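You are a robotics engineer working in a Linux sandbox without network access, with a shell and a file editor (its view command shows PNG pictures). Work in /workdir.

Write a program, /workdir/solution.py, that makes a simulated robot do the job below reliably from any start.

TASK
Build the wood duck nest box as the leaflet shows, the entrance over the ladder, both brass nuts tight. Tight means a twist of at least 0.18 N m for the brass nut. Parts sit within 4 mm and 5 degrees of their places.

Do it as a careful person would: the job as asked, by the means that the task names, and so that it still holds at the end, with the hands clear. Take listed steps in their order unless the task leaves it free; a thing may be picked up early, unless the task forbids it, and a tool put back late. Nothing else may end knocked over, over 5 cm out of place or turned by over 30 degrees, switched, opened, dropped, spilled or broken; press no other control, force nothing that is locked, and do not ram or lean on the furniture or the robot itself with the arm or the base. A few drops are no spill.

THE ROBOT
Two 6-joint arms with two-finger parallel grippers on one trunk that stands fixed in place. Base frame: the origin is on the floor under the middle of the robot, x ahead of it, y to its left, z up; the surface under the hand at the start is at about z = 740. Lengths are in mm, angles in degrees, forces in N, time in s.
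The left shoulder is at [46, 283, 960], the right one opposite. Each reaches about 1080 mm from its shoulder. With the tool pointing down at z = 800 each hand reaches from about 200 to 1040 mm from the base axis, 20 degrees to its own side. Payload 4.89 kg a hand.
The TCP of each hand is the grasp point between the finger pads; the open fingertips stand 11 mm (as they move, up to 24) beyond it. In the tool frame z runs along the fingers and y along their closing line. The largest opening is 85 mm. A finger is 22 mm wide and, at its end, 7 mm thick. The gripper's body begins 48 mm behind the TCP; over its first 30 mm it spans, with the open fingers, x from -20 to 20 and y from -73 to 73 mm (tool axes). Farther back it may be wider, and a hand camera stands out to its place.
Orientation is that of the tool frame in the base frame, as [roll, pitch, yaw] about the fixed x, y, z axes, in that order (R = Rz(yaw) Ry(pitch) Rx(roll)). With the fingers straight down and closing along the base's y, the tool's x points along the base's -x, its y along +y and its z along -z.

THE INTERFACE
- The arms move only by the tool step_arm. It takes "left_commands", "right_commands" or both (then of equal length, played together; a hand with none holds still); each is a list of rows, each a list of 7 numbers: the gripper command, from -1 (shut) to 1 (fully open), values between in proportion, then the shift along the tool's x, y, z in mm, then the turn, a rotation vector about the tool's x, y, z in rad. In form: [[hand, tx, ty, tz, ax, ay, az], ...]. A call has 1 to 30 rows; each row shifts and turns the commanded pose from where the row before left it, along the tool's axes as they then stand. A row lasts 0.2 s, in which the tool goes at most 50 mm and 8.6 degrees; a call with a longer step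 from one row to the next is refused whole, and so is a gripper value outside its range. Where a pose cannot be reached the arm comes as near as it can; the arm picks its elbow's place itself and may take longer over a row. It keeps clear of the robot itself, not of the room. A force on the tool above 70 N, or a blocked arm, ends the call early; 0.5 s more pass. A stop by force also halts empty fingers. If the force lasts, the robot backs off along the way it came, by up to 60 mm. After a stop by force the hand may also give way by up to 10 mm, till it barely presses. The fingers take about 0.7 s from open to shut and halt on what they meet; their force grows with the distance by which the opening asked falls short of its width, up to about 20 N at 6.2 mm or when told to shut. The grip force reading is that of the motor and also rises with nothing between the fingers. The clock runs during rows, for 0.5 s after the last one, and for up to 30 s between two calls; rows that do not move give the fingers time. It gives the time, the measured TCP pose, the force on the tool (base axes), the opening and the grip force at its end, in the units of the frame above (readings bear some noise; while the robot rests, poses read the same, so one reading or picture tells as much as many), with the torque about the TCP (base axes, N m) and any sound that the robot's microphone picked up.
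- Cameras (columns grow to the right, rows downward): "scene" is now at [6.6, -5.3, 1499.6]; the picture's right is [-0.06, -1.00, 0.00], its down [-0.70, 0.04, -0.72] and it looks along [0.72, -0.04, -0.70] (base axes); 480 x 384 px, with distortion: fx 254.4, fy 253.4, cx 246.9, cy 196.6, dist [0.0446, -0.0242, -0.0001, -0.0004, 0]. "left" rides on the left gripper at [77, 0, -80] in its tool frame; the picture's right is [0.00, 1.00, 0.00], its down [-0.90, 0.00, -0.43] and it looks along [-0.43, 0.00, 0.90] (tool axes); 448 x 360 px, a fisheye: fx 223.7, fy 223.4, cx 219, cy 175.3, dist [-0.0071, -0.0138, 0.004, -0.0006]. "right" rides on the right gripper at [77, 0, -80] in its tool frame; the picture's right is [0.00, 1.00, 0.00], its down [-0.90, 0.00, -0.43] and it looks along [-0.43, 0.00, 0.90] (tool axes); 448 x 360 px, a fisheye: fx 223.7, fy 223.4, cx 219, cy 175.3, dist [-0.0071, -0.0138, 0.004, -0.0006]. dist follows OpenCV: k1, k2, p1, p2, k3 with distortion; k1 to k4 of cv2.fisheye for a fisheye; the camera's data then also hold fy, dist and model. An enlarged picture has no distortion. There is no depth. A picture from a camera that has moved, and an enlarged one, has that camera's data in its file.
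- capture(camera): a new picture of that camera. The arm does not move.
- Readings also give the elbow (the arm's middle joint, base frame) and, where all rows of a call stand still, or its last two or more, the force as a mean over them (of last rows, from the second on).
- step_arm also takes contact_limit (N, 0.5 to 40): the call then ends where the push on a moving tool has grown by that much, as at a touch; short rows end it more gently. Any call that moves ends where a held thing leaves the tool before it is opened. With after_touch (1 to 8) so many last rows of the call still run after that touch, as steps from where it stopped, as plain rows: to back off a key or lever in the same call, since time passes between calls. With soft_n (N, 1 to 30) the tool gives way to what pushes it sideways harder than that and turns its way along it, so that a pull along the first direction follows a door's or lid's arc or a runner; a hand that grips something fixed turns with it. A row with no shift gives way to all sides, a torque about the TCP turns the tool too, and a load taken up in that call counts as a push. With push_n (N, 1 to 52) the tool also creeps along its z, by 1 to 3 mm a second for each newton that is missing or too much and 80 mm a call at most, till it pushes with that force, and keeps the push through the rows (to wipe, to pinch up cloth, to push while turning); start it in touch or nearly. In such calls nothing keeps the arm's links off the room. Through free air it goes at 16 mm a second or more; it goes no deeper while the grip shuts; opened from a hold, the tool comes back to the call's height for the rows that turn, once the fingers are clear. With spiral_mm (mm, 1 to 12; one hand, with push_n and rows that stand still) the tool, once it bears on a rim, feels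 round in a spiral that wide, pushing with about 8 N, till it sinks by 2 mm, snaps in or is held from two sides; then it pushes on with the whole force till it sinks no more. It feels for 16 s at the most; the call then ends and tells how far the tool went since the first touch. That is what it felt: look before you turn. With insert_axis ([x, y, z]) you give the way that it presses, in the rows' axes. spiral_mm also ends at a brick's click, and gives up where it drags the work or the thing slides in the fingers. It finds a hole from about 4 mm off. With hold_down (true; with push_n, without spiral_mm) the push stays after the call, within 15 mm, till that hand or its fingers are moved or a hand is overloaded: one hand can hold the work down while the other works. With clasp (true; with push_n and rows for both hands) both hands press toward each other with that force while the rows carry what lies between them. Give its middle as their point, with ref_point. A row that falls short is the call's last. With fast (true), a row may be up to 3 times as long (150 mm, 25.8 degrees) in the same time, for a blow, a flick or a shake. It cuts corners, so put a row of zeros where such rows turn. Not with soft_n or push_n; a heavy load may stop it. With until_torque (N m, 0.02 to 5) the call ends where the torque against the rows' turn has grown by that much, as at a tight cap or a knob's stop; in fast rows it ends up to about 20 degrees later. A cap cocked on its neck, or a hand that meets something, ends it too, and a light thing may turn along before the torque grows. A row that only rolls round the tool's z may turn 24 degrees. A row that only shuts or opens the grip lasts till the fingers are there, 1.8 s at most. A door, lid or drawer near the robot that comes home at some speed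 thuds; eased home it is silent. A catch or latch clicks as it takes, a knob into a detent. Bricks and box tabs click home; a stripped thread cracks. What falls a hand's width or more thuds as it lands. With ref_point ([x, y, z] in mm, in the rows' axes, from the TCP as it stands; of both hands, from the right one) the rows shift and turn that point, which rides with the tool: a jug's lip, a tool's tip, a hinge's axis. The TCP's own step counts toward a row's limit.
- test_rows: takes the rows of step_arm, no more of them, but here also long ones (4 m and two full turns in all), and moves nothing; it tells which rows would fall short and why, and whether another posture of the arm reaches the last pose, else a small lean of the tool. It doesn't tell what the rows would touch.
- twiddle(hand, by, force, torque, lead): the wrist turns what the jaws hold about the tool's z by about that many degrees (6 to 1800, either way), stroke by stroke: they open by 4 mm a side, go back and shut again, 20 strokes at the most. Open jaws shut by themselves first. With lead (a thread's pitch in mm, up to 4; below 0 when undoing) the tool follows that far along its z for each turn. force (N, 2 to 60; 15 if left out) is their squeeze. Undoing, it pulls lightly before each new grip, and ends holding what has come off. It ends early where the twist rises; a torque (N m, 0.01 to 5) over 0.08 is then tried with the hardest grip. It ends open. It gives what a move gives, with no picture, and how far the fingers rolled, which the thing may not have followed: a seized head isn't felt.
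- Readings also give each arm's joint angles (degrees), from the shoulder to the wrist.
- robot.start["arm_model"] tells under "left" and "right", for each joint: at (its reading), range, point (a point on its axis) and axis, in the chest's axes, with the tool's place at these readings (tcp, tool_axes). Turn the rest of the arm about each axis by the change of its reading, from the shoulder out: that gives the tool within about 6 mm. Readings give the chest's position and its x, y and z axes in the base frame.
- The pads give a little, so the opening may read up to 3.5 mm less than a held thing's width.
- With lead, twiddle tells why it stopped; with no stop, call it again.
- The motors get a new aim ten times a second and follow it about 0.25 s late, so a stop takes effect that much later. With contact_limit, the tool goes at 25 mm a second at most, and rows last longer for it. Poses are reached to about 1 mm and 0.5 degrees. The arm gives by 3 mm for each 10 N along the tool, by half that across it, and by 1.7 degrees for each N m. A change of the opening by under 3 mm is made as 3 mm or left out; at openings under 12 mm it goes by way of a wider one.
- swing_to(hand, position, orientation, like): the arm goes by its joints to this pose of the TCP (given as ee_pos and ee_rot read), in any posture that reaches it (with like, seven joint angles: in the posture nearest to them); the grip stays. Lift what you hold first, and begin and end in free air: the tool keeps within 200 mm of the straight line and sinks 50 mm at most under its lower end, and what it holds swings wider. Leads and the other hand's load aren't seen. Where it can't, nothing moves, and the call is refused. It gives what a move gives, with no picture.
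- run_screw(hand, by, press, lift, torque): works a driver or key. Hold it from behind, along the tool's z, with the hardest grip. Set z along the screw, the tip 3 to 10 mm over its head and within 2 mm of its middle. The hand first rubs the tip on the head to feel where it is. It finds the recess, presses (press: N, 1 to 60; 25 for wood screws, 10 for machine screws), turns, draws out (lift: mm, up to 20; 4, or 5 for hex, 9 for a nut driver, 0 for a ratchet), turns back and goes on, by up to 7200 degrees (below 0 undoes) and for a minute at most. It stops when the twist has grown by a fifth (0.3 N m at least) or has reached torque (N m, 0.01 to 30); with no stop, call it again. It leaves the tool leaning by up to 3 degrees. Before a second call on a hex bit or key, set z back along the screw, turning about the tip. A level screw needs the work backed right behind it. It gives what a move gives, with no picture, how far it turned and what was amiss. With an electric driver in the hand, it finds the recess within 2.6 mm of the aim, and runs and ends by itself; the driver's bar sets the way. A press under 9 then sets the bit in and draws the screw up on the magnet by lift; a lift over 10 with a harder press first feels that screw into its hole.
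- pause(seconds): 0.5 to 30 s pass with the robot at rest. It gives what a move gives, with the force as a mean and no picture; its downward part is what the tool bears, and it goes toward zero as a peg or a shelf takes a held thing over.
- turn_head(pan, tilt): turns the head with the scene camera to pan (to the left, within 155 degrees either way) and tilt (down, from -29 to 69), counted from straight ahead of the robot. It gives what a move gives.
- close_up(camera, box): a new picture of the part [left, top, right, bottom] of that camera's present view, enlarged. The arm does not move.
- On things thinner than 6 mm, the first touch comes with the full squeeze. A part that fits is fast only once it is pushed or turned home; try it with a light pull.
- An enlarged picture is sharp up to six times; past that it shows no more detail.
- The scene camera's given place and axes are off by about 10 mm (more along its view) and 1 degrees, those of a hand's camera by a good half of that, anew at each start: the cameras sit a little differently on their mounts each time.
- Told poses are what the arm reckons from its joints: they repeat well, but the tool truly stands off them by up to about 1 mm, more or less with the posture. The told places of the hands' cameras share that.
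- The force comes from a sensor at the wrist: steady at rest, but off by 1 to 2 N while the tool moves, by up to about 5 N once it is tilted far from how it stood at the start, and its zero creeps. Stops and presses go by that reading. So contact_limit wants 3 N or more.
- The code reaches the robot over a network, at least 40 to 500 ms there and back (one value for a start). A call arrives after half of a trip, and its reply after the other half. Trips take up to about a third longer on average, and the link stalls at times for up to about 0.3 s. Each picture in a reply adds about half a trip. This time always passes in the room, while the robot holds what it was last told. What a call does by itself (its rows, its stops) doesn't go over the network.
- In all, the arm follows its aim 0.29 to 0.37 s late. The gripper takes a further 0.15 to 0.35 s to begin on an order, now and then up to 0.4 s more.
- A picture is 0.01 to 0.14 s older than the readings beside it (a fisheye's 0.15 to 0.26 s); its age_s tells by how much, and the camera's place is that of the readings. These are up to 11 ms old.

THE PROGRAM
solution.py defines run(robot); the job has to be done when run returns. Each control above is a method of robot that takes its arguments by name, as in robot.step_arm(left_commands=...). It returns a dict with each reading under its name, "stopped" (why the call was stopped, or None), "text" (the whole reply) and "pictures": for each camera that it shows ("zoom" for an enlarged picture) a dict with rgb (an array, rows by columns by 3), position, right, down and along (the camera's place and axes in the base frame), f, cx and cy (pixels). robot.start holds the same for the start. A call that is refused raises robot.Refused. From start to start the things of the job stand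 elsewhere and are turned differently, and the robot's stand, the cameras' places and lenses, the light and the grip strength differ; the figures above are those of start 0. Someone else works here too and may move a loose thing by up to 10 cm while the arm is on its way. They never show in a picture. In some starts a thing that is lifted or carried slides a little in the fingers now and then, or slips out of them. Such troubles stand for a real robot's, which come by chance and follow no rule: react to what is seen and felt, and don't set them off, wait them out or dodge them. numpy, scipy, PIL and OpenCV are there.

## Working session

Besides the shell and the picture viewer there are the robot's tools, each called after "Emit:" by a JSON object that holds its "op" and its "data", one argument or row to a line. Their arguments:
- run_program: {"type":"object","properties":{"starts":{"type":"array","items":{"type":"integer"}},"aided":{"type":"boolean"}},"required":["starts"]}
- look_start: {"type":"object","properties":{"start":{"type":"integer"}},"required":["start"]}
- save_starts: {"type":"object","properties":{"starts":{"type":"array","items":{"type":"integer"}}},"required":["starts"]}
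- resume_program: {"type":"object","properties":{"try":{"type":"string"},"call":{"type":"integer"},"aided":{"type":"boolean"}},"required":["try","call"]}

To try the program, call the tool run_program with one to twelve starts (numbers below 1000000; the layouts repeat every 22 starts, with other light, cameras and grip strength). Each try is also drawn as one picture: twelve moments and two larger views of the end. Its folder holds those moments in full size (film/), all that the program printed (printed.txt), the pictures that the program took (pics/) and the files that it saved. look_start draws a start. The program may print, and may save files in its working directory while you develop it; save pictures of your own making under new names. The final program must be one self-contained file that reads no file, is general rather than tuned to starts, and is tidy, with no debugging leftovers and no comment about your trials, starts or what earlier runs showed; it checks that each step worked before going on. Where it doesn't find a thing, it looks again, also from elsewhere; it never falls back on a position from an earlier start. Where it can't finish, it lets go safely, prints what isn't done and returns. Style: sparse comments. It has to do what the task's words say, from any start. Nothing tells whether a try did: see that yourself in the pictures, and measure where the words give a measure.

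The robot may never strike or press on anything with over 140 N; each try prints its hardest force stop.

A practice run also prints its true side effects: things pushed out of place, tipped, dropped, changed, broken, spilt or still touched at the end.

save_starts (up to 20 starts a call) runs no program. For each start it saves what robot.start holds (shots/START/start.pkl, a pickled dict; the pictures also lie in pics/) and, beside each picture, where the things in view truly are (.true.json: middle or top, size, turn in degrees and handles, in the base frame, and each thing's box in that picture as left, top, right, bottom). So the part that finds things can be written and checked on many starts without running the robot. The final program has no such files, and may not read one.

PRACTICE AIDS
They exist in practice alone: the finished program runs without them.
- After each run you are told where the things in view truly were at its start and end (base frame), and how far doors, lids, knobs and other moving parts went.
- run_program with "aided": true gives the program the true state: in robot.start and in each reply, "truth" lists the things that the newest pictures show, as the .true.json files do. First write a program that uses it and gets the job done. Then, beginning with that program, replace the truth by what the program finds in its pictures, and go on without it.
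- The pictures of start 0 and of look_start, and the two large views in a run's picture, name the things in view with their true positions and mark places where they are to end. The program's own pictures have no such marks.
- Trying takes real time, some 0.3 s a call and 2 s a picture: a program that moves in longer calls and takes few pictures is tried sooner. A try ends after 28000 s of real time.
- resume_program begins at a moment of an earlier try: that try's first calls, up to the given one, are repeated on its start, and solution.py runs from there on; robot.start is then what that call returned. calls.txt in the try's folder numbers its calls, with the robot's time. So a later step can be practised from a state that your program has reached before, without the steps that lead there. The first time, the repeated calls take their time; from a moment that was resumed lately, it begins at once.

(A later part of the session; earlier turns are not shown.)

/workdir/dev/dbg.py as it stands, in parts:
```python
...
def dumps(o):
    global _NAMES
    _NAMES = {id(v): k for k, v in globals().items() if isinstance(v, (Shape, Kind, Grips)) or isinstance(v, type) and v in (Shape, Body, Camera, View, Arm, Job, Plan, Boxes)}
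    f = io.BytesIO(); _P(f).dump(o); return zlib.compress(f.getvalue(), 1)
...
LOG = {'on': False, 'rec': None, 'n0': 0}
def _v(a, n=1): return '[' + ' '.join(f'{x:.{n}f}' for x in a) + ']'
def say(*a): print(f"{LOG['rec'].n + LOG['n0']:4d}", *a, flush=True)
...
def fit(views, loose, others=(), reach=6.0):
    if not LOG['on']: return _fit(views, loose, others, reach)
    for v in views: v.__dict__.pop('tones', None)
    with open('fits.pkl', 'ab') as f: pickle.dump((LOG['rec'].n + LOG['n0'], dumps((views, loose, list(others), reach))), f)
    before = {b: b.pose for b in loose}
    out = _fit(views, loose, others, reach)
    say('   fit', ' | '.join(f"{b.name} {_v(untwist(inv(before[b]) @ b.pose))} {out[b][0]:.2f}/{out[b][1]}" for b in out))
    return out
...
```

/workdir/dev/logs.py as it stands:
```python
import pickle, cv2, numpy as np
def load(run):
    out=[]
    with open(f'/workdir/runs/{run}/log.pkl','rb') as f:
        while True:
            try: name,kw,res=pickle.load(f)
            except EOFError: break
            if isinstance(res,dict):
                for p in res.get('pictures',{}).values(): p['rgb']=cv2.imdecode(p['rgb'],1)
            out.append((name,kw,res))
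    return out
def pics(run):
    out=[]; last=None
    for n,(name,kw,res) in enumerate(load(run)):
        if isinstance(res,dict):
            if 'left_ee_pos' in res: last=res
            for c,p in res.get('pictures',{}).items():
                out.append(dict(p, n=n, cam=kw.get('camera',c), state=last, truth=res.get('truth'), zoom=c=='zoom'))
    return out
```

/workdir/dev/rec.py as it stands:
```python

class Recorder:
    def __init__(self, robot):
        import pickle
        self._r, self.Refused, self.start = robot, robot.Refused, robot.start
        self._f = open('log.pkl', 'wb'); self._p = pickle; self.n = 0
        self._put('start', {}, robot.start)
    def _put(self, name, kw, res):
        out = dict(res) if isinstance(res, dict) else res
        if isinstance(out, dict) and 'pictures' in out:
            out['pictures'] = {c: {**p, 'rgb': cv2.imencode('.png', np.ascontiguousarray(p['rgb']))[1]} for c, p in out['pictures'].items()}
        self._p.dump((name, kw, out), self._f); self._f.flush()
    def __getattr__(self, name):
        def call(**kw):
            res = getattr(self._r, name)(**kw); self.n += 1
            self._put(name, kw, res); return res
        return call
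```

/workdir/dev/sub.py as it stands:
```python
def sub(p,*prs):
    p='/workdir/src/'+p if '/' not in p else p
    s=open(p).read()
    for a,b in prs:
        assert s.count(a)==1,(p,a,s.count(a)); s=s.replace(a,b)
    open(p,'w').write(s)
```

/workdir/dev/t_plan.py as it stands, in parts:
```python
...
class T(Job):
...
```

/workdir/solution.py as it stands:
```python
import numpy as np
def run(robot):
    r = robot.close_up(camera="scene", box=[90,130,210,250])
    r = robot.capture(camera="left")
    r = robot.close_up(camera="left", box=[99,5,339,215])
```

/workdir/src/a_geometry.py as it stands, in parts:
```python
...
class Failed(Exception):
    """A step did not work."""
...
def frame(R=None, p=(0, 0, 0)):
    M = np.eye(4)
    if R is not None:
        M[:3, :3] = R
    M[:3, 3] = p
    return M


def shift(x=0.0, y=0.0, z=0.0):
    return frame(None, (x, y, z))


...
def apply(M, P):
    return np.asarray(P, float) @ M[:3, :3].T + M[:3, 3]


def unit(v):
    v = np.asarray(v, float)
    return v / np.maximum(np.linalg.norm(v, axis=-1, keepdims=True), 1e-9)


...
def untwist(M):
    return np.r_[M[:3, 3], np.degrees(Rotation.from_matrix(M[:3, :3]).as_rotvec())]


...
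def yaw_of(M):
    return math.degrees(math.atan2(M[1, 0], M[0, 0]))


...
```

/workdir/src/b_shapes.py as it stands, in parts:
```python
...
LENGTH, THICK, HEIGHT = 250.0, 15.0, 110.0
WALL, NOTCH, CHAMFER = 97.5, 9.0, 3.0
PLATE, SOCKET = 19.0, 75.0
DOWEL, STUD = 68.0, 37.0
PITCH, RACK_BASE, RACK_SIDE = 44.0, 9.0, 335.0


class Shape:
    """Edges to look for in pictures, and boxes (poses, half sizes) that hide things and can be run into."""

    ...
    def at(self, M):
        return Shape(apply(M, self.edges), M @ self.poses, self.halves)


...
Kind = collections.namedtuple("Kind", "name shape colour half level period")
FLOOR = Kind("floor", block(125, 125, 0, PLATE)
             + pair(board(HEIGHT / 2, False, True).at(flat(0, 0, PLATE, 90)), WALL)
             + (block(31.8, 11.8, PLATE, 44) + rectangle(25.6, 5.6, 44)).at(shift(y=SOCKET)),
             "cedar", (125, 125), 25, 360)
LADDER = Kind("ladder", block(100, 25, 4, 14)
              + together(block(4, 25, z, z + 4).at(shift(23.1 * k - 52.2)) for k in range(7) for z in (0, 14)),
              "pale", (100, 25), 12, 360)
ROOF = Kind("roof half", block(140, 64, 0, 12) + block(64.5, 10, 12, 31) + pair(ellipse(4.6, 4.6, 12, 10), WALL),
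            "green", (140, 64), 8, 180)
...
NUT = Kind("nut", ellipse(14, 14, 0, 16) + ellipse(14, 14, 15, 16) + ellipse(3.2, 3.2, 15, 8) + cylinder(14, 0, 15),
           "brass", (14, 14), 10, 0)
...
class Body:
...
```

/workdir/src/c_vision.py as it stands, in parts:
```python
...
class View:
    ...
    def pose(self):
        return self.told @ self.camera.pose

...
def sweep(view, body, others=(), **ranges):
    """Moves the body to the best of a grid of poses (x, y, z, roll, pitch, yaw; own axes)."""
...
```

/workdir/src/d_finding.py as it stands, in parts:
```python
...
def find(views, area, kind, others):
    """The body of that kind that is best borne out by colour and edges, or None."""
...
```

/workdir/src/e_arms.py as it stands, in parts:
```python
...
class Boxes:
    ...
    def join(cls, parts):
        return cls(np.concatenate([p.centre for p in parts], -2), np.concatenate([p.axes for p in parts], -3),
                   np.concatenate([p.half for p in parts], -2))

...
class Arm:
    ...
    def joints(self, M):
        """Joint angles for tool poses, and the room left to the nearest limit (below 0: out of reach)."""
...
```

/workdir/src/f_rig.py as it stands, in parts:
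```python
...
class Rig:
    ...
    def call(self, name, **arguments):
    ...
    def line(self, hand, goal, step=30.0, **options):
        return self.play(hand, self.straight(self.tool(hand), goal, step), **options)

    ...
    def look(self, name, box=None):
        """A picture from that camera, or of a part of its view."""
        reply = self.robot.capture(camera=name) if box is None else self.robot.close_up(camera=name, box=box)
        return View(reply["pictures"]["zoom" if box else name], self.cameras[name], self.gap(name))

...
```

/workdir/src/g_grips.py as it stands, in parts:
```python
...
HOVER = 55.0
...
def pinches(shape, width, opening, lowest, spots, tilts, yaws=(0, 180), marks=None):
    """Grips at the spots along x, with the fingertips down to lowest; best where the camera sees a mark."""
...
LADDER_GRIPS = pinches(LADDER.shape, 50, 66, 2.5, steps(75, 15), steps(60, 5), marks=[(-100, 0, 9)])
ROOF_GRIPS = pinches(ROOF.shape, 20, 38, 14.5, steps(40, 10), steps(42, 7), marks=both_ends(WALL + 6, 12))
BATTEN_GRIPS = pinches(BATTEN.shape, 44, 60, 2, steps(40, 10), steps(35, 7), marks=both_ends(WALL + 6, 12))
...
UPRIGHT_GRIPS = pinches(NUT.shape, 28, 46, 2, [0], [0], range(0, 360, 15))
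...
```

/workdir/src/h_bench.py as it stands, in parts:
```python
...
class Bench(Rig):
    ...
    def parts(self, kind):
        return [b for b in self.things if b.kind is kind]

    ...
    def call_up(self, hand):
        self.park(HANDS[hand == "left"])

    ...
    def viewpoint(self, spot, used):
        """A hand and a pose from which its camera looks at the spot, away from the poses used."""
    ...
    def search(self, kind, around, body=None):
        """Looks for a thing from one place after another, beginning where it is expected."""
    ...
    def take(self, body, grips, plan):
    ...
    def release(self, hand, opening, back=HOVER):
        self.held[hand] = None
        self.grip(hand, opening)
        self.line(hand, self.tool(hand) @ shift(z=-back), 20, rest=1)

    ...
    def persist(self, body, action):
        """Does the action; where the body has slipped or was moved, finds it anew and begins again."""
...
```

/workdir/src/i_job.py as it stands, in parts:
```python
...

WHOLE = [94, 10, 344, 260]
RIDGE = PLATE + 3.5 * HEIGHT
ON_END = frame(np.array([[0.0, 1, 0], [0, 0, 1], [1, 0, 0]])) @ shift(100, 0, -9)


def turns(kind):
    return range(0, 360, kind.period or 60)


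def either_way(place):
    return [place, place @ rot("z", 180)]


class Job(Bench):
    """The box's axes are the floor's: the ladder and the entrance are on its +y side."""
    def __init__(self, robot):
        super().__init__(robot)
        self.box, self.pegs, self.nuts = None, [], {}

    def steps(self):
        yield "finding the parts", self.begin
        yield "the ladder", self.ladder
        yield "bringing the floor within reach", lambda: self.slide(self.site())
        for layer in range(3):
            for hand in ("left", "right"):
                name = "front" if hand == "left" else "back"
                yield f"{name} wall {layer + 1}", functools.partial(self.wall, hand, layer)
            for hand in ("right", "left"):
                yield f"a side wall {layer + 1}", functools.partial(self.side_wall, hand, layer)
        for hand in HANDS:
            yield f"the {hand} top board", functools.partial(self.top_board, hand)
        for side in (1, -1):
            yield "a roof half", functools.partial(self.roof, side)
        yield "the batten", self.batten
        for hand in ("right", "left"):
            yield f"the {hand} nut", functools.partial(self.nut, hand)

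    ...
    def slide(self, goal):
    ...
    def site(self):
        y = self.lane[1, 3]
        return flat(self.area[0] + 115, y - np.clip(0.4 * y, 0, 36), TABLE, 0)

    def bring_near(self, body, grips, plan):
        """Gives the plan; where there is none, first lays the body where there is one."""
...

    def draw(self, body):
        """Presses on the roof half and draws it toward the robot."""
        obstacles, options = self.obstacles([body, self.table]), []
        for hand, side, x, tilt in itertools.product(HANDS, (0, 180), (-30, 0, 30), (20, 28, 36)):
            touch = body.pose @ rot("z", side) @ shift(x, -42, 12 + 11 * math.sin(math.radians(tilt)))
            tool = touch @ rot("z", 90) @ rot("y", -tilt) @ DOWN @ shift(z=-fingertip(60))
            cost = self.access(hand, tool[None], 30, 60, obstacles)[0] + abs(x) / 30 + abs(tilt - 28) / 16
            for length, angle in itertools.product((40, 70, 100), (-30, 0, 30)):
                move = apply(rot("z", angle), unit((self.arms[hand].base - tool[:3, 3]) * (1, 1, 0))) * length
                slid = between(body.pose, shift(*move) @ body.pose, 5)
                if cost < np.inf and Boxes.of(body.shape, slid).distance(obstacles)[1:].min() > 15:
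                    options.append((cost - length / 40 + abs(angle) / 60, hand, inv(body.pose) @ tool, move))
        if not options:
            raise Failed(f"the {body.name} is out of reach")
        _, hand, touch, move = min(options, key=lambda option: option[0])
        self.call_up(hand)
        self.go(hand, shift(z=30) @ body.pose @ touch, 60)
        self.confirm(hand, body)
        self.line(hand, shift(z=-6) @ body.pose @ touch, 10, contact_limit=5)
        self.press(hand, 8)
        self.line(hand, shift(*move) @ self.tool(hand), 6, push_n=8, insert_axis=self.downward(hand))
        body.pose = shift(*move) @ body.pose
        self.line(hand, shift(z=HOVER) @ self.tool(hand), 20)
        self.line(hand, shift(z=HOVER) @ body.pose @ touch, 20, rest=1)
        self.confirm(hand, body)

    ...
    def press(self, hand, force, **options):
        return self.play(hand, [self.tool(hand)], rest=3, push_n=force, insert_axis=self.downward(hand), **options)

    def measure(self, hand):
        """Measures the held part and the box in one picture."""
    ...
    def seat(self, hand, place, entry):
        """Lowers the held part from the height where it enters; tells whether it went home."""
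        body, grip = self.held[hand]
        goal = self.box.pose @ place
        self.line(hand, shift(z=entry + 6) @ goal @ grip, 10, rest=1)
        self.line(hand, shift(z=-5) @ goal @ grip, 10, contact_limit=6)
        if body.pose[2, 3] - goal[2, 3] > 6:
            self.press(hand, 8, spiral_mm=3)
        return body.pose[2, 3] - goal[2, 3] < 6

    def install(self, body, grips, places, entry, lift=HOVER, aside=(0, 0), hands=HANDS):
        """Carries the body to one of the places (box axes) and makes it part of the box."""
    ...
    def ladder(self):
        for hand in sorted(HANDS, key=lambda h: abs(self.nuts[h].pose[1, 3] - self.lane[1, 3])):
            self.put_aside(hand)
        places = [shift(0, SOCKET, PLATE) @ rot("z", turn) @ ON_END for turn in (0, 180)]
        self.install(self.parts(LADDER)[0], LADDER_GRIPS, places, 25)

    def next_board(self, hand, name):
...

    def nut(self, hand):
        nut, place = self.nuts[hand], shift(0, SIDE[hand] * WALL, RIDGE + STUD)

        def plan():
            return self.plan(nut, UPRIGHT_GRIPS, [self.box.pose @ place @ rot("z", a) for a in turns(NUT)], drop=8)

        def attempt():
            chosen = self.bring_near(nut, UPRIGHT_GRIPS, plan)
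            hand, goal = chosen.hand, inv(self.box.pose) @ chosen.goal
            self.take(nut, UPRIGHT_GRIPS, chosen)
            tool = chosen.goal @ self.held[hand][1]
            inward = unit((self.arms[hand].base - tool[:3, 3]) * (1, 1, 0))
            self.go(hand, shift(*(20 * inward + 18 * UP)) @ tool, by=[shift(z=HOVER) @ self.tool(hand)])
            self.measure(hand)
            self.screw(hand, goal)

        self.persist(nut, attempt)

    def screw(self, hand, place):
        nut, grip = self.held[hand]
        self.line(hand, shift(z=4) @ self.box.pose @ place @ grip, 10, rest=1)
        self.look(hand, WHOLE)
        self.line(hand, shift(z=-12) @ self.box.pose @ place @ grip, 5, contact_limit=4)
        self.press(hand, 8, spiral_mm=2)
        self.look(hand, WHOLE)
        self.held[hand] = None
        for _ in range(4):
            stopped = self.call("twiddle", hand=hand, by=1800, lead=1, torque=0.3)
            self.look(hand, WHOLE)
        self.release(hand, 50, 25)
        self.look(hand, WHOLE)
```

View /workdir/dev/v/a.png

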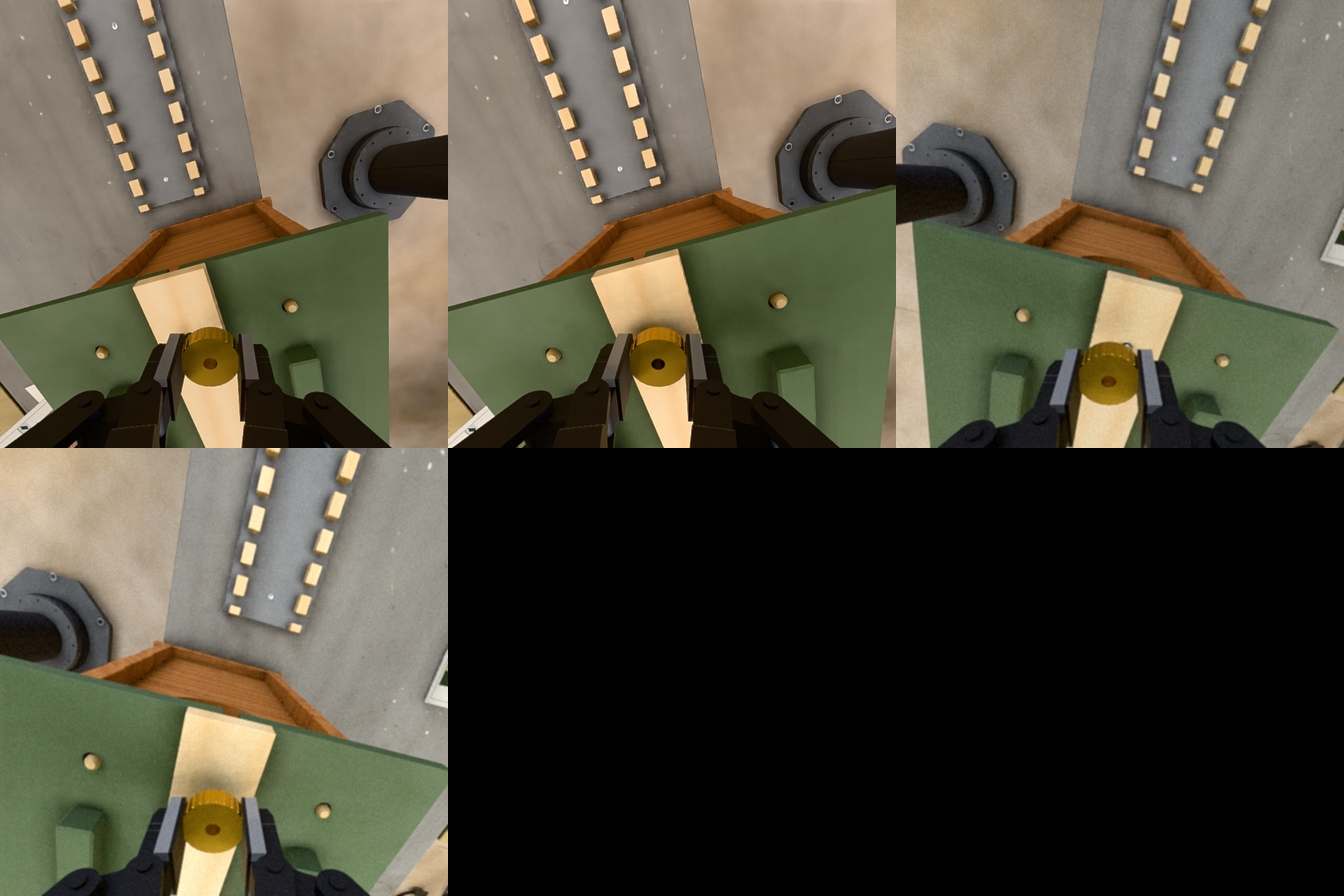

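```bash
cd /workdir/dev; cat sub.py; python - <<'E'
from sub import sub
sub('b_shapes.py',
 ('''ROOF = Kind(''','''STANDING = LADDER.shape.at(ON_END)
ROOF = Kind('''),
 ('''PITCH, RACK_BASE, RACK_SIDE = 44.0, 9.0, 335.0
''','''PITCH, RACK_BASE, RACK_SIDE = 44.0, 9.0, 335.0
RIDGE = PLATE + 3.5 * HEIGHT
FOOT = shift(0, SOCKET, PLATE)
ON_END = frame(np.array([[0.0, 1, 0], [0, 0, 1], [1, 0, 0]])) @ shift(100, 0, -9)
'''))
sub('g_grips.py',
 ('''ROOF_GRIPS =''','''PLUMB_GRIPS = pinches(STANDING, 18, 64, 176, [0], steps(30, 10))
ROOF_GRIPS ='''))
sub('i_job.py',
 ('''RIDGE = PLATE + 3.5 * HEIGHT
ON_END = frame(np.array([[0.0, 1, 0], [0, 0, 1], [1, 0, 0]])) @ shift(100, 0, -9)
''',''),
 ('self.box, self.pegs, self.nuts = None, [], {}','self.box, self.nuts = None, {}'),
 ('''lambda: self.slide(self.site())
''','''lambda: self.slide(self.site())
        yield "standing the ladder upright", self.plumb
'''),
 ('''        places = [shift(0, SOCKET, PLATE) @ rot("z", turn) @ ON_END for turn in (0, 180)]
        self.install(self.parts(LADDER)[0], LADDER_GRIPS, places, 25)
''','''        self.install(self.parts(LADDER)[0], LADDER_GRIPS, [place @ ON_END for place in either_way(FOOT)], 25)

    def plumb(self):
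        """The ladder can come to rest leaning in its socket; a pinch across its top rights it."""
        grips = PLUMB_GRIPS._replace(poses=FOOT @ PLUMB_GRIPS.poses)
        hand, grip, _ = self.plan(self.box, grips, [self.box.pose])
        self.call_up(hand)
        self.go(hand, shift(z=HOVER) @ self.box.pose @ grip, grips.opening)
        for _ in range(4):
            view, floor = self.look(hand, WHOLE), Body("floor", FLOOR.shape, self.box.pose)
            ladder = Body("ladder", STANDING, floor.pose @ FOOT)
            sweep(view, ladder, [floor], roll=steps(5, 0.5))
            found = fit([view], {ladder: [1, 1, 0, 2, 0.3, 0.5], floor: [2, 2, 0, 0, 0, 1]}, reach=3)
            middle = apply(inv(floor.pose @ FOOT) @ ladder.pose, 100 * UP)
            if found[ladder][0] > 0.5 and abs(middle[1]) < 2.2:
                return
            if not self.line(hand, floor.pose @ grip, 10, rest=1, contact_limit=4):
                self.grip(hand, 0)
            self.release(hand, grips.opening)
        raise Failed("the ladder does not stand upright")
'''),
 ('''        if body.pose[2, 3] - goal[2, 3] > 6:
            self.press(hand, 8, spiral_mm=3)
        return body.pose[2, 3] - goal[2, 3] < 6
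''','''        home = goal[2, 3] + min(6, entry / 2)
        if body.pose[2, 3] > home:
            self.press(hand, 8, spiral_mm=4)
        return body.pose[2, 3] < home
'''))
s=open('../src/i_job.py').read()
s=s[:s.index('    def nut(self, hand):')]+'''    def nut(self, side):
        nut, seat = self.nuts[side], shift(0, SIDE[side] * WALL, RIDGE + 24)
        thread = shift(z=5) @ seat

        def plan():
            goals = [self.box.pose @ thread @ rot("z", a) for a in turns(NUT)]
            return self.plan(nut, UPRIGHT_GRIPS, goals, drop=16)

        def attempt():
            chosen = self.bring_near(nut, UPRIGHT_GRIPS, plan)
            hand, place = chosen.hand, inv(self.box.pose) @ chosen.goal
            self.take(nut, UPRIGHT_GRIPS, chosen)
            rise = HOVER
            for _ in range(4):
                tool = shift(z=20) @ self.box.pose @ place @ self.held[hand][1]
                inward = unit((self.arms[hand].base - tool[:3, 3]) * (1, 1, 0))
                self.go(hand, shift(*(8 * inward)) @ tool @ shift(x=-26), by=[shift(z=rise) @ self.tool(hand)])
                self.measure(hand)
                self.line(hand, shift(z=16) @ self.box.pose @ place @ self.held[hand][1], 10)
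                if self.seat(hand, place, 8):
                    return self.tighten(hand, shift(z=-5) @ place)
                rise = 8
            raise Failed("the nut does not go onto its stud")

        self.persist(nut, attempt)

    def tighten(self, hand, place):
        (nut, _), self.held[hand] = self.held[hand], None
        for _ in range(6):
            if "twist" in str(self.call("twiddle", hand=hand, by=1800, lead=1, torque=TIGHT)):
                break
        else:
            raise Failed("the nut does not come tight")
        self.release(hand, UPRIGHT_GRIPS.opening, 22)
        nut.pose = self.box.pose @ place
        view = self.look(hand, WHOLE)
        sweep(view, nut, self.things, z=steps(10, 1))
        fit([view], {nut: [0.7, 0.7, 4, 1, 1, 0], self.box: [1.5, 1.5, 0, 0, 0, 0.5]}, self.things, reach=3)
        if nut.pose[2, 3] - (self.box.pose @ place)[2, 3] > 3:
            raise Failed("the nut is not down on the batten")
        self.things.remove(nut)
        self.box.shape += nut.shape.at(place)
'''
s=s.replace('WHOLE = [94, 10, 344, 260]\n','WHOLE = [94, 10, 344, 260]\nTIGHT = 0.3\n')
open('../src/i_job.py','w').write(s)
E
python - <<'E'
import sys; sys.path.insert(0,'/workdir/dev')
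from lib import *
st=pickle.load(open('/workdir/shots/0/start.pkl','rb'))
A=Arm('left',st)
for x,y in ((682,130),(682,60),(690,-130),(700,60),(710,60)):
    print(x,y,[ (z,round(float(A.joints(shift(x,y,z)@DOWN)[1]),1)) for z in (1192,1207,1219,1230,1245)])
print(len(PLUMB_GRIPS.poses))
E
```

```text
def sub(p,*prs):
    p='/workdir/src/'+p if '/' not in p else p
    s=open(p).read()
    for a,b in prs:
        assert s.count(a)==1,(p,a,s.count(a)); s=s.replace(a,b)
    open(p,'w').write(s)
682 130 [(1192, 46.9), (1207, 43.5), (1219, 40.6), (1230, 37.7), (1245, 33.3)]
682 60 [(1192, 37.3), (1207, 33.2), (1219, 29.5), (1230, 23.5), (1245, 13.8)]
690 -130 [(1192, -49.7), (1207, -58.0), (1219, -64.7), (1230, -71.0), (1245, -79.8)]
700 60 [(1192, 31.7), (1207, 25.7), (1219, 18.3), (1230, 11.3), (1245, 1.7)]
710 60 [(1192, 27.8), (1207, 18.7), (1219, 11.3), (1230, 4.5), (1245, -5.1)]
14
```

```bash
cd /workdir/dev; python - <<'E'
from sub import sub
sub('i_job.py',('''                self.line(hand, shift(z=16) @ self.box.pose @ place @ self.held[hand][1], 10)
''',''))
E
cat > hook.py <<'E'

def _truth(self, res):
    return {(t['name'], tuple(t['centre'])): t for t in res.get('truth', [])}
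def _persist(self, body, action):
    for attempt in range(5):
        rest = body.pose
        try:
            return action()
        except Missing as trouble:
            say('TROUBLE', trouble)
            if body.kind is None: raise
            body.pose = self.search(body.kind, body.pose, body).pose
            say('  refound', _v(untwist(inv(rest) @ body.pose)))
        except Lost as trouble:
            say('TROUBLE', trouble, 'from', _v(rest[:3, 3]), f'{yaw_of(rest):.0f}', 'stop at', _v(body.pose[:3, 3]), f'{yaw_of(body.pose):.0f}', self.state.get('heard'))
            drop, body.pose = body.pose, rest
            others = [b for b in self.things if b is not body]
            spot = (*((drop + rest)[:2, 3] / 2), TABLE + 40)
            views, used = [], []
            for _ in range(3):
                hand, pose = self.viewpoint(spot, used)
                self.call_up(hand); self.go(hand, pose); used.append((pose @ CAMERA)[:3, 3])
                views.append(self.look(hand, [99, 5, 339, 215]))
            r = self.robot.capture(camera='scene')
            say('  truth', [(t['name'], t['centre'], t['yaw'], t['tilt']) for t in r.get('truth', []) if np.linalg.norm(np.subtract(t['centre'][:2], spot[:2])) < 160])
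            open(f'lost{LOG["rec"].n}.bin', 'wb').write(dumps((views, body, drop, others)))
            if body.kind:
                found = find(views, self.area, body.kind, others)
                if not found: raise Failed('not flat')
                body.pose = found.pose
            else:
                share, count = fit(views, {body: [5, 2, 1, 2, 0.5, 1]}, others, reach=6)[body]
                if share < 0.7: raise Failed('not in the slot')
    raise Failed('too often')
Job.persist = _persist
if QUICK:
    def _tighten(self, hand, place):
        nut = self.held[hand][0]
        self.release(hand, UPRIGHT_GRIPS.opening, 22)
        self.things.remove(nut); self.box.shape += nut.shape.at(shift(z=5) @ place)
    Job.tighten = _tighten
E
cat > mk.py <<'E'
"""mk.py LAST [run step] [-q] : development solution.py; prints the call to resume at"""
import sys, glob, base64, os
quick='-q' in sys.argv; argv=[a for a in sys.argv if a!='-q']
last=int(argv[1]); cp=''
if len(argv)>2:
    b=open(f'/workdir/runs/{argv[2]}/check{argv[3]}.bin','rb').read(); cp=base64.b64encode(b).decode()
    print([l.strip() for l in open(f'/workdir/runs/{argv[2]}/printed.txt') if f'== {argv[3]} ' in l])
s=''.join(open(f).read() for f in sorted(glob.glob('/workdir/src/[a-y]_*.py'))+['/workdir/dev/rec.py','/workdir/dev/dbg.py'])
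s+=f'LAST={last}\nQUICK={quick}\nCHECKPOINT={cp!r}\n'+open('/workdir/dev/hook.py').read()
compile(s,'solution.py','exec'); open('/workdir/solution.py','w').write(s)
E
python - <<'E'
s=open('t_plan.py').read()
a=s.index('    def screw('); b=s.index('    def draw(')
s=s[:a]+'''    def tighten(s,h,place):
        n,g=s.held[h]; s.release(h,46,22); s.things.remove(n); s.box.shape+=n.shape.at(place)
    def plumb(s):
        grips = PLUMB_GRIPS._replace(poses=FOOT @ PLUMB_GRIPS.poses)
        hand, grip, _ = s.plan(s.box, grips, [s.box.pose]); s.call_up(hand); s.go(hand, shift(z=HOVER) @ s.box.pose @ grip, grips.opening); s.log.append('plumb %s %s'%(hand,grip[:3,[0,2]].T.round(1).tolist()))
'''+s[b:]
open('t_plan.py','w').write(s)
E
(timeout 500 python t_plan.py 0 5 7 14 > /tmp/p1.txt 2>&1 &  timeout 500 python t_plan.py 2 9 12 16 > /tmp/p2.txt 2>&1; wait); cat /tmp/p1.txt /tmp/p2.txt | cut -c1-520; python mk.py 99 -q
```

```text
006_start0 y0 0 OK sim 589 s, 224 calls, 66 pics, cpu 7, low 11.7 []
    nut:l x2 t10 r58/55 c11/40->633,560,60 | nut:r x0 t20 r51/48 c3/40->633,-584,120 | lad:l x8 t30 r44/43 c14/37 | way30 c11 | flo:l x98 t15 r63/56 c40/40->682,0,0 | plumb left [[-1.0, 0.0, 0.0], [0.0, 0.0, -1.0]] | DRAW->958,-252 | roo:r x-19 t28 r41/9 c40/15 | roo:l x2 t7 r29/36 c40/16 | bat:r x14 t14 r50/23 c40/5 | nut:r x0 t0 r56/11 c40/9 | nut:l x0 t0 r55/11 c40/9
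007_start5 y0 50 OK sim 599 s, 226 calls, 66 pics, cpu 7, low 12.6 []
    nut:l x-0 t20 r51/45 c15/40->633,560,180 | nut:r x-2 t25 r45/60 c13/39->929,-584,60 | lad:r x10 t40 r30/21 c34/26 | way43 c8 | flo:l x98 t15 r39/55 c40/40->682,-20,0 | plumb left [[-1.0, 0.0, 0.0], [0.0, 0.0, -1.0]] | roo:l x19 t28 r25/17 c40/15 | DRAW->959,-258 | roo:r x4 t14 r23/39 c40/16 | bat:r x-4 t21 r61/24 c16/5 | nut:r x0 t0 r38/1 c40/9 | nut:l x0 t0 r58/21 c40/9
007_start7 y0 0 OK sim 577 s, 219 calls, 64 pics, cpu 7, low 5.7 []
    nut:r x-1 t15 r58/56 c16/27->617,-616,0 | nut:l x-5 t25 r47/40 c21/31->929,520,-120 | lad:r x9 t35 r35/41 c18/22 | way31 c7 | flo:l x-98 t15 r49/52 c40/40->682,0,-0 | plumb left [[-1.0, 0.0, 0.0], [0.0, 0.0, -1.0]] | roo:l x11 t35 r35/25 c40/15 | roo:r x-19 t28 r31/43 c40/15 | bat:r x-14 t14 r64/23 c20/5 | nut:r x0 t0 r55/11 c40/9 | nut:l x0 t0 r39/11 c40/9
007_start14 y0 0 OK sim 599 s, 227 calls, 66 pics, cpu 8, low 3.4 []
    nut:l x-1 t5 r56/51 c27/31->881,536,-120 | nut:r x0 t15 r56/47 c20/36->617,-608,180 | way8 c23 | way8 c23 | flo:r x-98 t30 r42/40 c40/20->940,-30,-0 | lad:l x10 t40 r34/20 c36/40 | way29 c33 | flo:r x-98 t15 r48/56 c40/40->682,0,-0 | plumb left [[-1.0, 0.0, 0.0], [0.0, 0.0, -1.0]] | roo:r x19 t28 r37/9 c40/15 | roo:l x2 t7 r25/36 c40/16 | bat:r x6 t14 r63/16 c14/5 | nut:r x0 t0 r55/11 c40/9 | nut:l x0 t0 r53/11 c40/9
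006_start2 y0 100 OK sim 564 s, 216 calls, 64 pics, cpu 5, low 9.0 []
    nut:r x-0 t20 r52/53 c9/38->625,-592,0 | lad:l x10 t40 r38/51 c14/40 | way29 c10 | flo:l x98 t0 r59/58 c40/40->682,-36,0 | plumb left [[-1.0, 0.0, 0.0], [0.0, 0.0, -1.0]] | roo:l x9 t28 r23/22 c40/15 | DRAW->985,-154 | roo:r x-21 t35 r22/37 c40/15 | bat:r x-26 t21 r52/23 c15/5 | nut:r x0 t0 r52/-12 c40/9 | nut:l x0 t0 r52/30 c25/9
007_start9 y0 50 OK sim 574 s, 219 calls, 64 pics, cpu 7, low 8.9 []
    nut:l x-2 t25 r45/45 c20/40->633,560,-120 | nut:r x-2 t25 r46/47 c17/21->937,-608,0 | lad:l x10 t40 r41/39 c20/40 | way32 c10 | flo:l x98 t15 r58/55 c40/40->682,-20,0 | plumb left [[-1.0, 0.0, 0.0], [0.0, 0.0, -1.0]] | roo:l x9 t28 r22/15 c40/15 | roo:r x-31 t35 r12/36 c40/15 | bat:r x-14 t14 r62/12 c12/5 | nut:r x0 t0 r33/1 c40/9 | nut:l x0 t0 r58/21 c40/9
007_start12 y0 100 OK sim 578 s, 219 calls, 64 pics, cpu 8, low 12.0 []
    nut:r x0 t10 r59/57 c17/40->633,-584,180 | nut:l x-0 t15 r55/35 c20/40->881,552,180 | lad:l x10 t40 r36/63 c15/40 | way29 c10 | flo:l x-98 t15 r54/56 c40/40->682,-36,0 | plumb left [[-1.0, 0.0, 0.0], [0.0, 0.0, -1.0]] | roo:l x1 t28 r23/20 c40/15 | roo:r x-19 t28 r26/44 c40/15 | bat:r x16 t21 r59/19 c33/5 | nut:r x0 t0 r53/-12 c40/9 | nut:l x0 t0 r47/30 c40/9
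007_start16 y0 150 OK sim 569 s, 217 calls, 64 pics, cpu 10, low 13.0 []
    nut:l x2 t5 r61/40 c27/26->881,536,120 | nut:l x-0 t5 r66/59 c22/36->633,560,0 | lad:l x9 t35 r36/52 c40/40 | way33 c14 | flo:l x98 t15 r39/55 c40/40->682,-36,0 | plumb left [[-1.0, 0.0, 0.0], [0.0, 0.0, -1.0]] | roo:l x-3 t21 r19/16 c40/16 | roo:r x-19 t28 r23/44 c40/15 | bat:r x-8 t28 r42/16 c9/4 | nut:l x0 t0 r65/-19 c40/9 | nut:l x0 t0 r43/36 c40/9
```

Emit:
{"op": "run_program", "data": {
  "starts": [23,24,26,27,29,31,32,34,35,36,37,38],
  "aided": true
}}

```text
start 23: the program ran to its end; ended at 618 s after 258 calls; force stops 0; side effects: nest board50 is still touched; nest board51 is still touched; picture: runs/017_start23/film.png
truly, at the start (base frame, mm): nest box floor middle [902.0, 45.0, 777.0], turned -88.0 degrees; wall board middle [740.0, 247.0, 804.0], turned 0.0 degrees; wall board middle [740.0, -247.0, 804.0], turned 0.0 degrees; wall board middle [740.0, 291.0, 804.0], turned 0.0 degrees; wall board middle [740.0, -291.0, 804.0], turned 0.0 degrees; wall board middle [740.0, 335.0, 804.0], turned 0.0 degrees; wall board middle [740.0, -335.0, 804.0], turned 0.0 degrees; wall board middle [740.0, 379.0, 804.0], turned 0.0 degrees; wall board middle [740.0, -379.0, 804.0], turned 0.0 degrees; entrance board middle [740.0, 203.0, 804.0], turned 0.0 degrees; wall board middle [740.0, -203.0, 804.0], turned 0.0 degrees; wall board middle [740.0, 423.0, 804.0], turned 0.0 degrees; wall board middle [740.0, -423.0, 804.0], turned 0.0 degrees; top board middle [740.0, 467.0, 795.0], turned 0.0 degrees; top board middle [740.0, -467.0, 795.0], turned 0.0 degrees; duckling ladder middle [670.0, -9.0, 749.0], turned 1.0 degrees
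truly, at the end (base frame, mm): nest box floor middle [684.0, 0.0, 777.0], turned -180.0 degrees; wall board middle [685.0, 98.0, 814.0], turned 0.0 degrees; wall board middle [588.0, -1.0, 869.0], turned 90.0 degrees; wall board middle [783.0, 0.0, 869.0], turned 90.0 degrees; wall board middle [687.0, -98.0, 924.0], turned 0.0 degrees; wall board middle [686.0, 97.0, 924.0], turned 0.0 degrees; wall board middle [590.0, -1.0, 979.0], turned 90.0 degrees; wall board middle [785.0, 0.0, 979.0], turned -90.0 degrees; wall board middle [688.0, -98.0, 1034.0], turned 0.0 degrees; entrance board middle [688.0, 97.0, 1034.0], turned 0.0 degrees; wall board middle [685.0, -98.0, 814.0], turned 0.0 degrees; wall board middle [574.0, -2.0, 1117.0], turned -90.0 degrees; wall board middle [590.0, -1.0, 1090.0], turned 90.0 degrees; top board middle [740.0, 467.0, 795.0], turned 0.0 degrees; top board middle [740.0, -467.0, 795.0], turned 0.0 degrees; duckling ladder middle [684.0, 75.0, 859.0], turned 0.0 degrees
 box [682.3 0.0 739.9] 0.7
 237    fit wall board [0.2 0.2 0.0 -0.0 0.0 0.1] 0.94/144 | floor [-0.2 -0.1 0.0 0.0 0.0 0.1] 0.86/818
 237 == 15 a side wall 3  t=559 real=40241
 240    fit wall board [-0.3 0.3 0.0 -0.0 -0.0 -0.0] 0.93/168
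 243   took wall board left at [740.3 422.8 749.0] 0 grip [-11.0 0.0 105.5] [0.00 0.00 -1.00] off [-0.2 0.0 -0.6 -0.0 0.0 -0.3] gap 15.1
 245    fit wall board [0.0 0.5 -0.3 -0.1 -0.1 0.2] 0.90/169 | floor [1.8 -0.4 0.0 0.0 0.0 -0.2] 0.80/846
 247    step_arm left {'contact_limit': 6} [583.6 9.9 1172.5] F [-4.9 0.4 -1.8] gap 15.1 -> CONTACT | 
 248    step_arm left {'push_n': 8, 'spiral_mm': 4} [572.8 12.5 1168.8] F [-4.2 0.2 6.3] gap 15.1 -> None | clock: 592.6 left_ee_pos: [572.8, 12.5, 1168.8] left_ee_rot: [-179.7, 0.2, 92.0] left_wrist_force: [0.5, -3.8, 5.8] left_mean force: [-4.18, 0.25, 6.35] left_wrist_torque: [-0.1, -0.01, -0.12] left_finger_gap: 15.1 left_grasp_force: 34.0 left_joint angles: [26
 248   seat False [-2.8 -13.3 28.5 -0.4 -0.3 1.4] box [683.9 -0.5 739.9] 0.5
 250    fit wall board [-0.2 0.3 -0.1 -0.0 -0.1 -0.0] 0.96/167 | floor [1.9 -0.2 0.0 -0.0 0.0 0.5] 0.63/809
 252    step_arm left {'contact_limit': 6} [583.5 8.6 1194.8] F [-4.5 1.2 0.3] gap 15.1 -> CONTACT | 
 253    step_arm left {'push_n': 8, 'spiral_mm': 4} [576.6 8.8 1169.1] F [-3.0 0.7 1.6] gap 14.9 -> stopped in row 4 (left hand): it sank and bears again, or is held from two sides; the commanded pose is now the measured one | clock: 604.2 left_ee_pos: [576.6, 8.8, 1169.1] left_ee_rot: [180.0, -0.8, 90.5] left_wrist_force: [0.2, 0.3, 0.7] left_mean force: [-3.05, 0.71, 1.62] left_wrist_torque: [-0.14, 0.09, -0.01] left_finger_gap: 14.9 left_grasp_force: 33.6 left_joint angles: [27.1
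 253   seat False [-2.2 -10.9 28.5 -0.2 0.7 -0.6] box [685.8 -0.7 739.9] 1.0
 255    fit wall board [0.3 0.1 -0.4 -0.0 0.0 0.1] 0.85/167 | floor [1.2 -0.0 0.0 0.0 0.0 -0.5] 0.66/831
 257    step_arm left {'contact_limit': 6} [585.1 9.6 1171.8] F [-6.4 0.6 -0.3] gap 15.1 -> CONTACT | 
 258    step_arm left {'push_n': 8, 'spiral_mm': 4} [575.0 9.0 1169.3] F [-3.8 1.2 6.4] gap 14.9 -> None | clock: 618.2 left_ee_pos: [575.0, 9.0, 1169.3] left_ee_rot: [-179.3, 0.3, 90.3] left_wrist_force: [1.0, -3.6, 6.8] left_mean force: [-3.76, 1.16, 6.37] left_wrist_torque: [-0.02, -0.05, -0.02] left_finger_gap: 14.9 left_grasp_force: 33.4 left_joint angles: [26
 258   seat False [0.9 -15.0 28.6 -0.9 -0.4 -0.2] box [687.0 -0.7 739.9] 0.5
 258 FAILED the wall board does not go home

start 24: the program ran to its end; ended at 660 s after 292 calls; force stops 0; side effects: none; picture: runs/017_start24/film.png
truly, at the start (base frame, mm): nest box floor middle [836.0, 93.0, 777.0], turned -87.0 degrees; wall board middle [740.0, 347.0, 804.0], turned 0.0 degrees; wall board middle [740.0, -147.0, 804.0], turned 0.0 degrees; wall board middle [740.0, 391.0, 804.0], turned 0.0 degrees; wall board middle [740.0, -191.0, 804.0], turned 0.0 degrees; wall board middle [740.0, 435.0, 804.0], turned 0.0 degrees; wall board middle [740.0, -235.0, 804.0], turned 0.0 degrees; wall board middle [740.0, 479.0, 804.0], turned 0.0 degrees; wall board middle [740.0, -279.0, 804.0], turned 0.0 degrees; entrance board middle [740.0, 303.0, 804.0], turned 0.0 degrees; wall board middle [740.0, -103.0, 804.0], turned 0.0 degrees; wall board middle [740.0, 523.0, 804.0], turned 0.0 degrees; wall board middle [740.0, -323.0, 804.0], turned 0.0 degrees; top board middle [740.0, 567.0, 795.0],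 turned 0.0 degrees; top board middle [740.0, -367.0, 795.0], turned 0.0 degrees; duckling ladder middle [630.0, 126.0, 749.0], turned 6.0 degrees
truly, at the end (base frame, mm): nest box floor middle [680.0, 63.0, 777.0], turned 180.0 degrees; wall board middle [681.0, 161.0, 814.0], turned 0.0 degrees; wall board middle [583.0, 64.0, 869.0], turned 90.0 degrees; wall board middle [778.0, 63.0, 869.0], turned 90.0 degrees; wall board middle [680.0, -35.0, 924.0], turned 0.0 degrees; wall board middle [681.0, 160.0, 924.0], turned 0.0 degrees; wall board middle [583.0, 64.0, 979.0], turned 90.0 degrees; wall board middle [778.0, 63.0, 979.0], turned -90.0 degrees; wall board middle [681.0, -35.0, 1034.0], turned 0.0 degrees; entrance board middle [681.0, 160.0, 1034.0], turned 0.0 degrees; wall board middle [680.0, -34.0, 814.0], turned 0.0 degrees; wall board middle [779.0, 63.0, 1089.0], turned -90.0 degrees; wall board middle [584.0, 64.0, 1089.0], turned 90.0 degrees; top board middle [681.0, 160.0, 1135.0], turned 0.0 degrees; top board middle [681.0, -35.0, 1135.0], turned 0.0 degrees; duckling ladder middle [680.0, 138.0, 859.0], turned 0.0 degrees
.1 -0.2 0.1] box [680.4 61.8 740.0] -0.3
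 264    fit roof half [0.3 -0.0 0.3 -0.1 -0.1 0.1] 0.94/233 | floor [-0.7 0.1 0.0 0.0 -0.0 0.5] 0.80/257
 264 == 19 a roof half  t=585 real=40308
 267    fit roof half [-0.0 -1.5 0.0 -0.0 -0.0 -0.2] 0.73/331
 268    step_arm right {'contact_limit': 5} [1027.8 -147.6 774.3] F [-1.2 0.7 1.7] gap 60.0 -> CONTACT | 
 269    step_arm right {'push_n': 8} [1027.9 -147.5 774.2] F [-2.8 0.3 6.1] gap 60.5 -> None | 
 270    step_arm right {'push_n': 8} [934.0 -173.6 774.2] F [2.5 0.8 8.9] gap 60.5 -> None | 
 273    fit roof half [1.8 -2.2 0.0 -0.0 -0.0 -0.3] 0.87/349
 275    fit roof half [-0.2 0.6 0.0 0.0 0.0 0.1] 0.90/212
 278   took roof half right at [988.7 -152.3 740.0] 80 grip [-20.5 0.0 40.7] [0.57 -0.00 -0.82] off [-0.1 0.0 0.1 0.1 0.1 -0.2] gap 20.0
 281    fit roof half [0.2 -0.5 0.4 0.0 0.2 0.1] 0.96/231 | floor [-1.6 0.2 -0.0 -0.0 -0.0 0.2] 0.82/76
 283    step_arm right {'contact_limit': 6} [610.2 42.6 1199.6] F [1.5 0.9 -2.5] gap 20.0 -> CONTACT | 
 284    step_arm right {'push_n': 8, 'spiral_mm': 4} [614.6 41.7 1190.2] F [1.5 0.7 4.8] gap 20.0 -> stopped in row 4 (right hand): it sank and bears again, or is held from two sides; the commanded pose is now the measured one | clock: 639.0 left_ee_pos: [482.1, 621.2, 1129.5] left_ee_rot: [-179.9, -0.3, 179.9] left_wrist_force: [-0.2, -0.2, 0.5] left_mean force: [-0.26, -0.06, 0.52] left_wrist_torque: [0.03, -0.03, -0.02] left_finger_gap: 38.4 left_grasp_force: 0.0 left_joint angles:
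 284   seat False [0.5 -4.7 6.7 0.3 -1.8 0.1] box [678.1 62.2 740.0] 0.4
 286    fit roof half [0.5 0.0 0.1 0.2 -1.2 0.2] 0.96/235 | floor [-1.8 1.3 0.0 -0.0 -0.0 -0.3] 0.83/76
 288    step_arm right {'contact_limit': 6} [607.6 43.8 1200.9] F [1.7 1.0 0.9] gap 20.0 -> CONTACT | 
 289    step_arm right {'push_n': 8, 'spiral_mm': 4} [612.4 43.7 1184.7] F [1.7 1.0 4.8] gap 20.0 -> stopped in row 4 (right hand): it sank and bears again, or is held from two sides; the commanded pose is now the measured one | clock: 655.7 left_ee_pos: [482.1, 621.2, 1129.5] left_ee_rot: [-179.9, -0.3, 179.9] left_wrist_force: [-0.1, 0.2, 0.3] left_mean force: [-0.17, -0.05, 0.38] left_wrist_torque: [-0.03, 0.01, -0.03] left_finger_gap: 38.4 left_grasp_force: 0.1 left_joint angles: 
 289   seat True [-0.4 -4.8 0.3 0.1 -0.4 -0.1] box [676.3 63.5 740.0] 0.0
 292    fit roof half [-0.2 -0.3 0.1 0.1 -0.1 -0.0] 0.30/198 | floor [0.7 0.3 0.0 -0.0 0.0 -0.3] 0.63/201
 292 FAILED the roof half is not seen in its place

start 26: the program ran to its end; ended at 664 s after 307 calls; force stops 0; side effects: none; picture: runs/017_start26/film.png
truly, at the start (base frame, mm): nest box floor middle [815.0, 150.0, 777.0], turned -90.0 degrees; wall board middle [740.0, 397.0, 804.0], turned 0.0 degrees; wall board middle [740.0, -97.0, 804.0], turned 0.0 degrees; wall board middle [740.0, 441.0, 804.0], turned 0.0 degrees; wall board middle [740.0, -141.0, 804.0], turned 0.0 degrees; wall board middle [740.0, 485.0, 804.0], turned 0.0 degrees; wall board middle [740.0, -185.0, 804.0], turned 0.0 degrees; wall board middle [740.0, 529.0, 804.0], turned 0.0 degrees; wall board middle [740.0, -229.0, 804.0], turned 0.0 degrees; entrance board middle [740.0, 353.0, 804.0], turned 0.0 degrees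; wall board middle [740.0, -53.0, 804.0], turned 0.0 degrees; wall board middle [740.0, 573.0, 804.0], turned 0.0 degrees; wall board middle [740.0, -273.0, 804.0], turned 0.0 degrees; top board middle [740.0, 617.0, 795.0], turned 0.0 degrees; top board middle [740.0, -317.0, 795.0], turned 0.0 degrees; duckling ladder middle [628.0, 186.0, 749.0], turned -4.0 degrees
truly, at the end (base frame, mm): nest box floor middle [682.0, 114.0, 777.0], turned 180.0 degrees; wall board middle [684.0, 212.0, 814.0], turned -1.0 degrees; wall board middle [585.0, 116.0, 869.0], turned 89.0 degrees; wall board middle [780.0, 114.0, 869.0], turned 89.0 degrees; wall board middle [682.0, 17.0, 924.0], turned -1.0 degrees; wall board middle [684.0, 212.0, 924.0], turned -1.0 degrees; wall board middle [586.0, 115.0, 979.0], turned 89.0 degrees; wall board middle [781.0, 113.0, 979.0], turned -91.0 degrees; wall board middle [683.0, 17.0, 1034.0], turned 0.0 degrees; entrance board middle [685.0, 212.0, 1034.0], turned 0.0 degrees; wall board middle [682.0, 17.0, 814.0], turned 0.0 degrees; wall board middle [782.0, 113.0, 1089.0], turned -91.0 degrees; wall board middle [587.0, 115.0, 1089.0], turned 89.0 degrees; top board middle [685.0, 211.0, 1135.0], turned -1.0 degrees; top board middle [684.0, 16.0, 1135.0], turned -1.0 degrees; duckling ladder middle [683.0, 189.0, 859.0], turned 0.0 degrees
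oor [0.7 -0.1 0.0 0.0 0.0 0.2] 0.60/1013
 255 == 18 a roof half  t=540 real=40175
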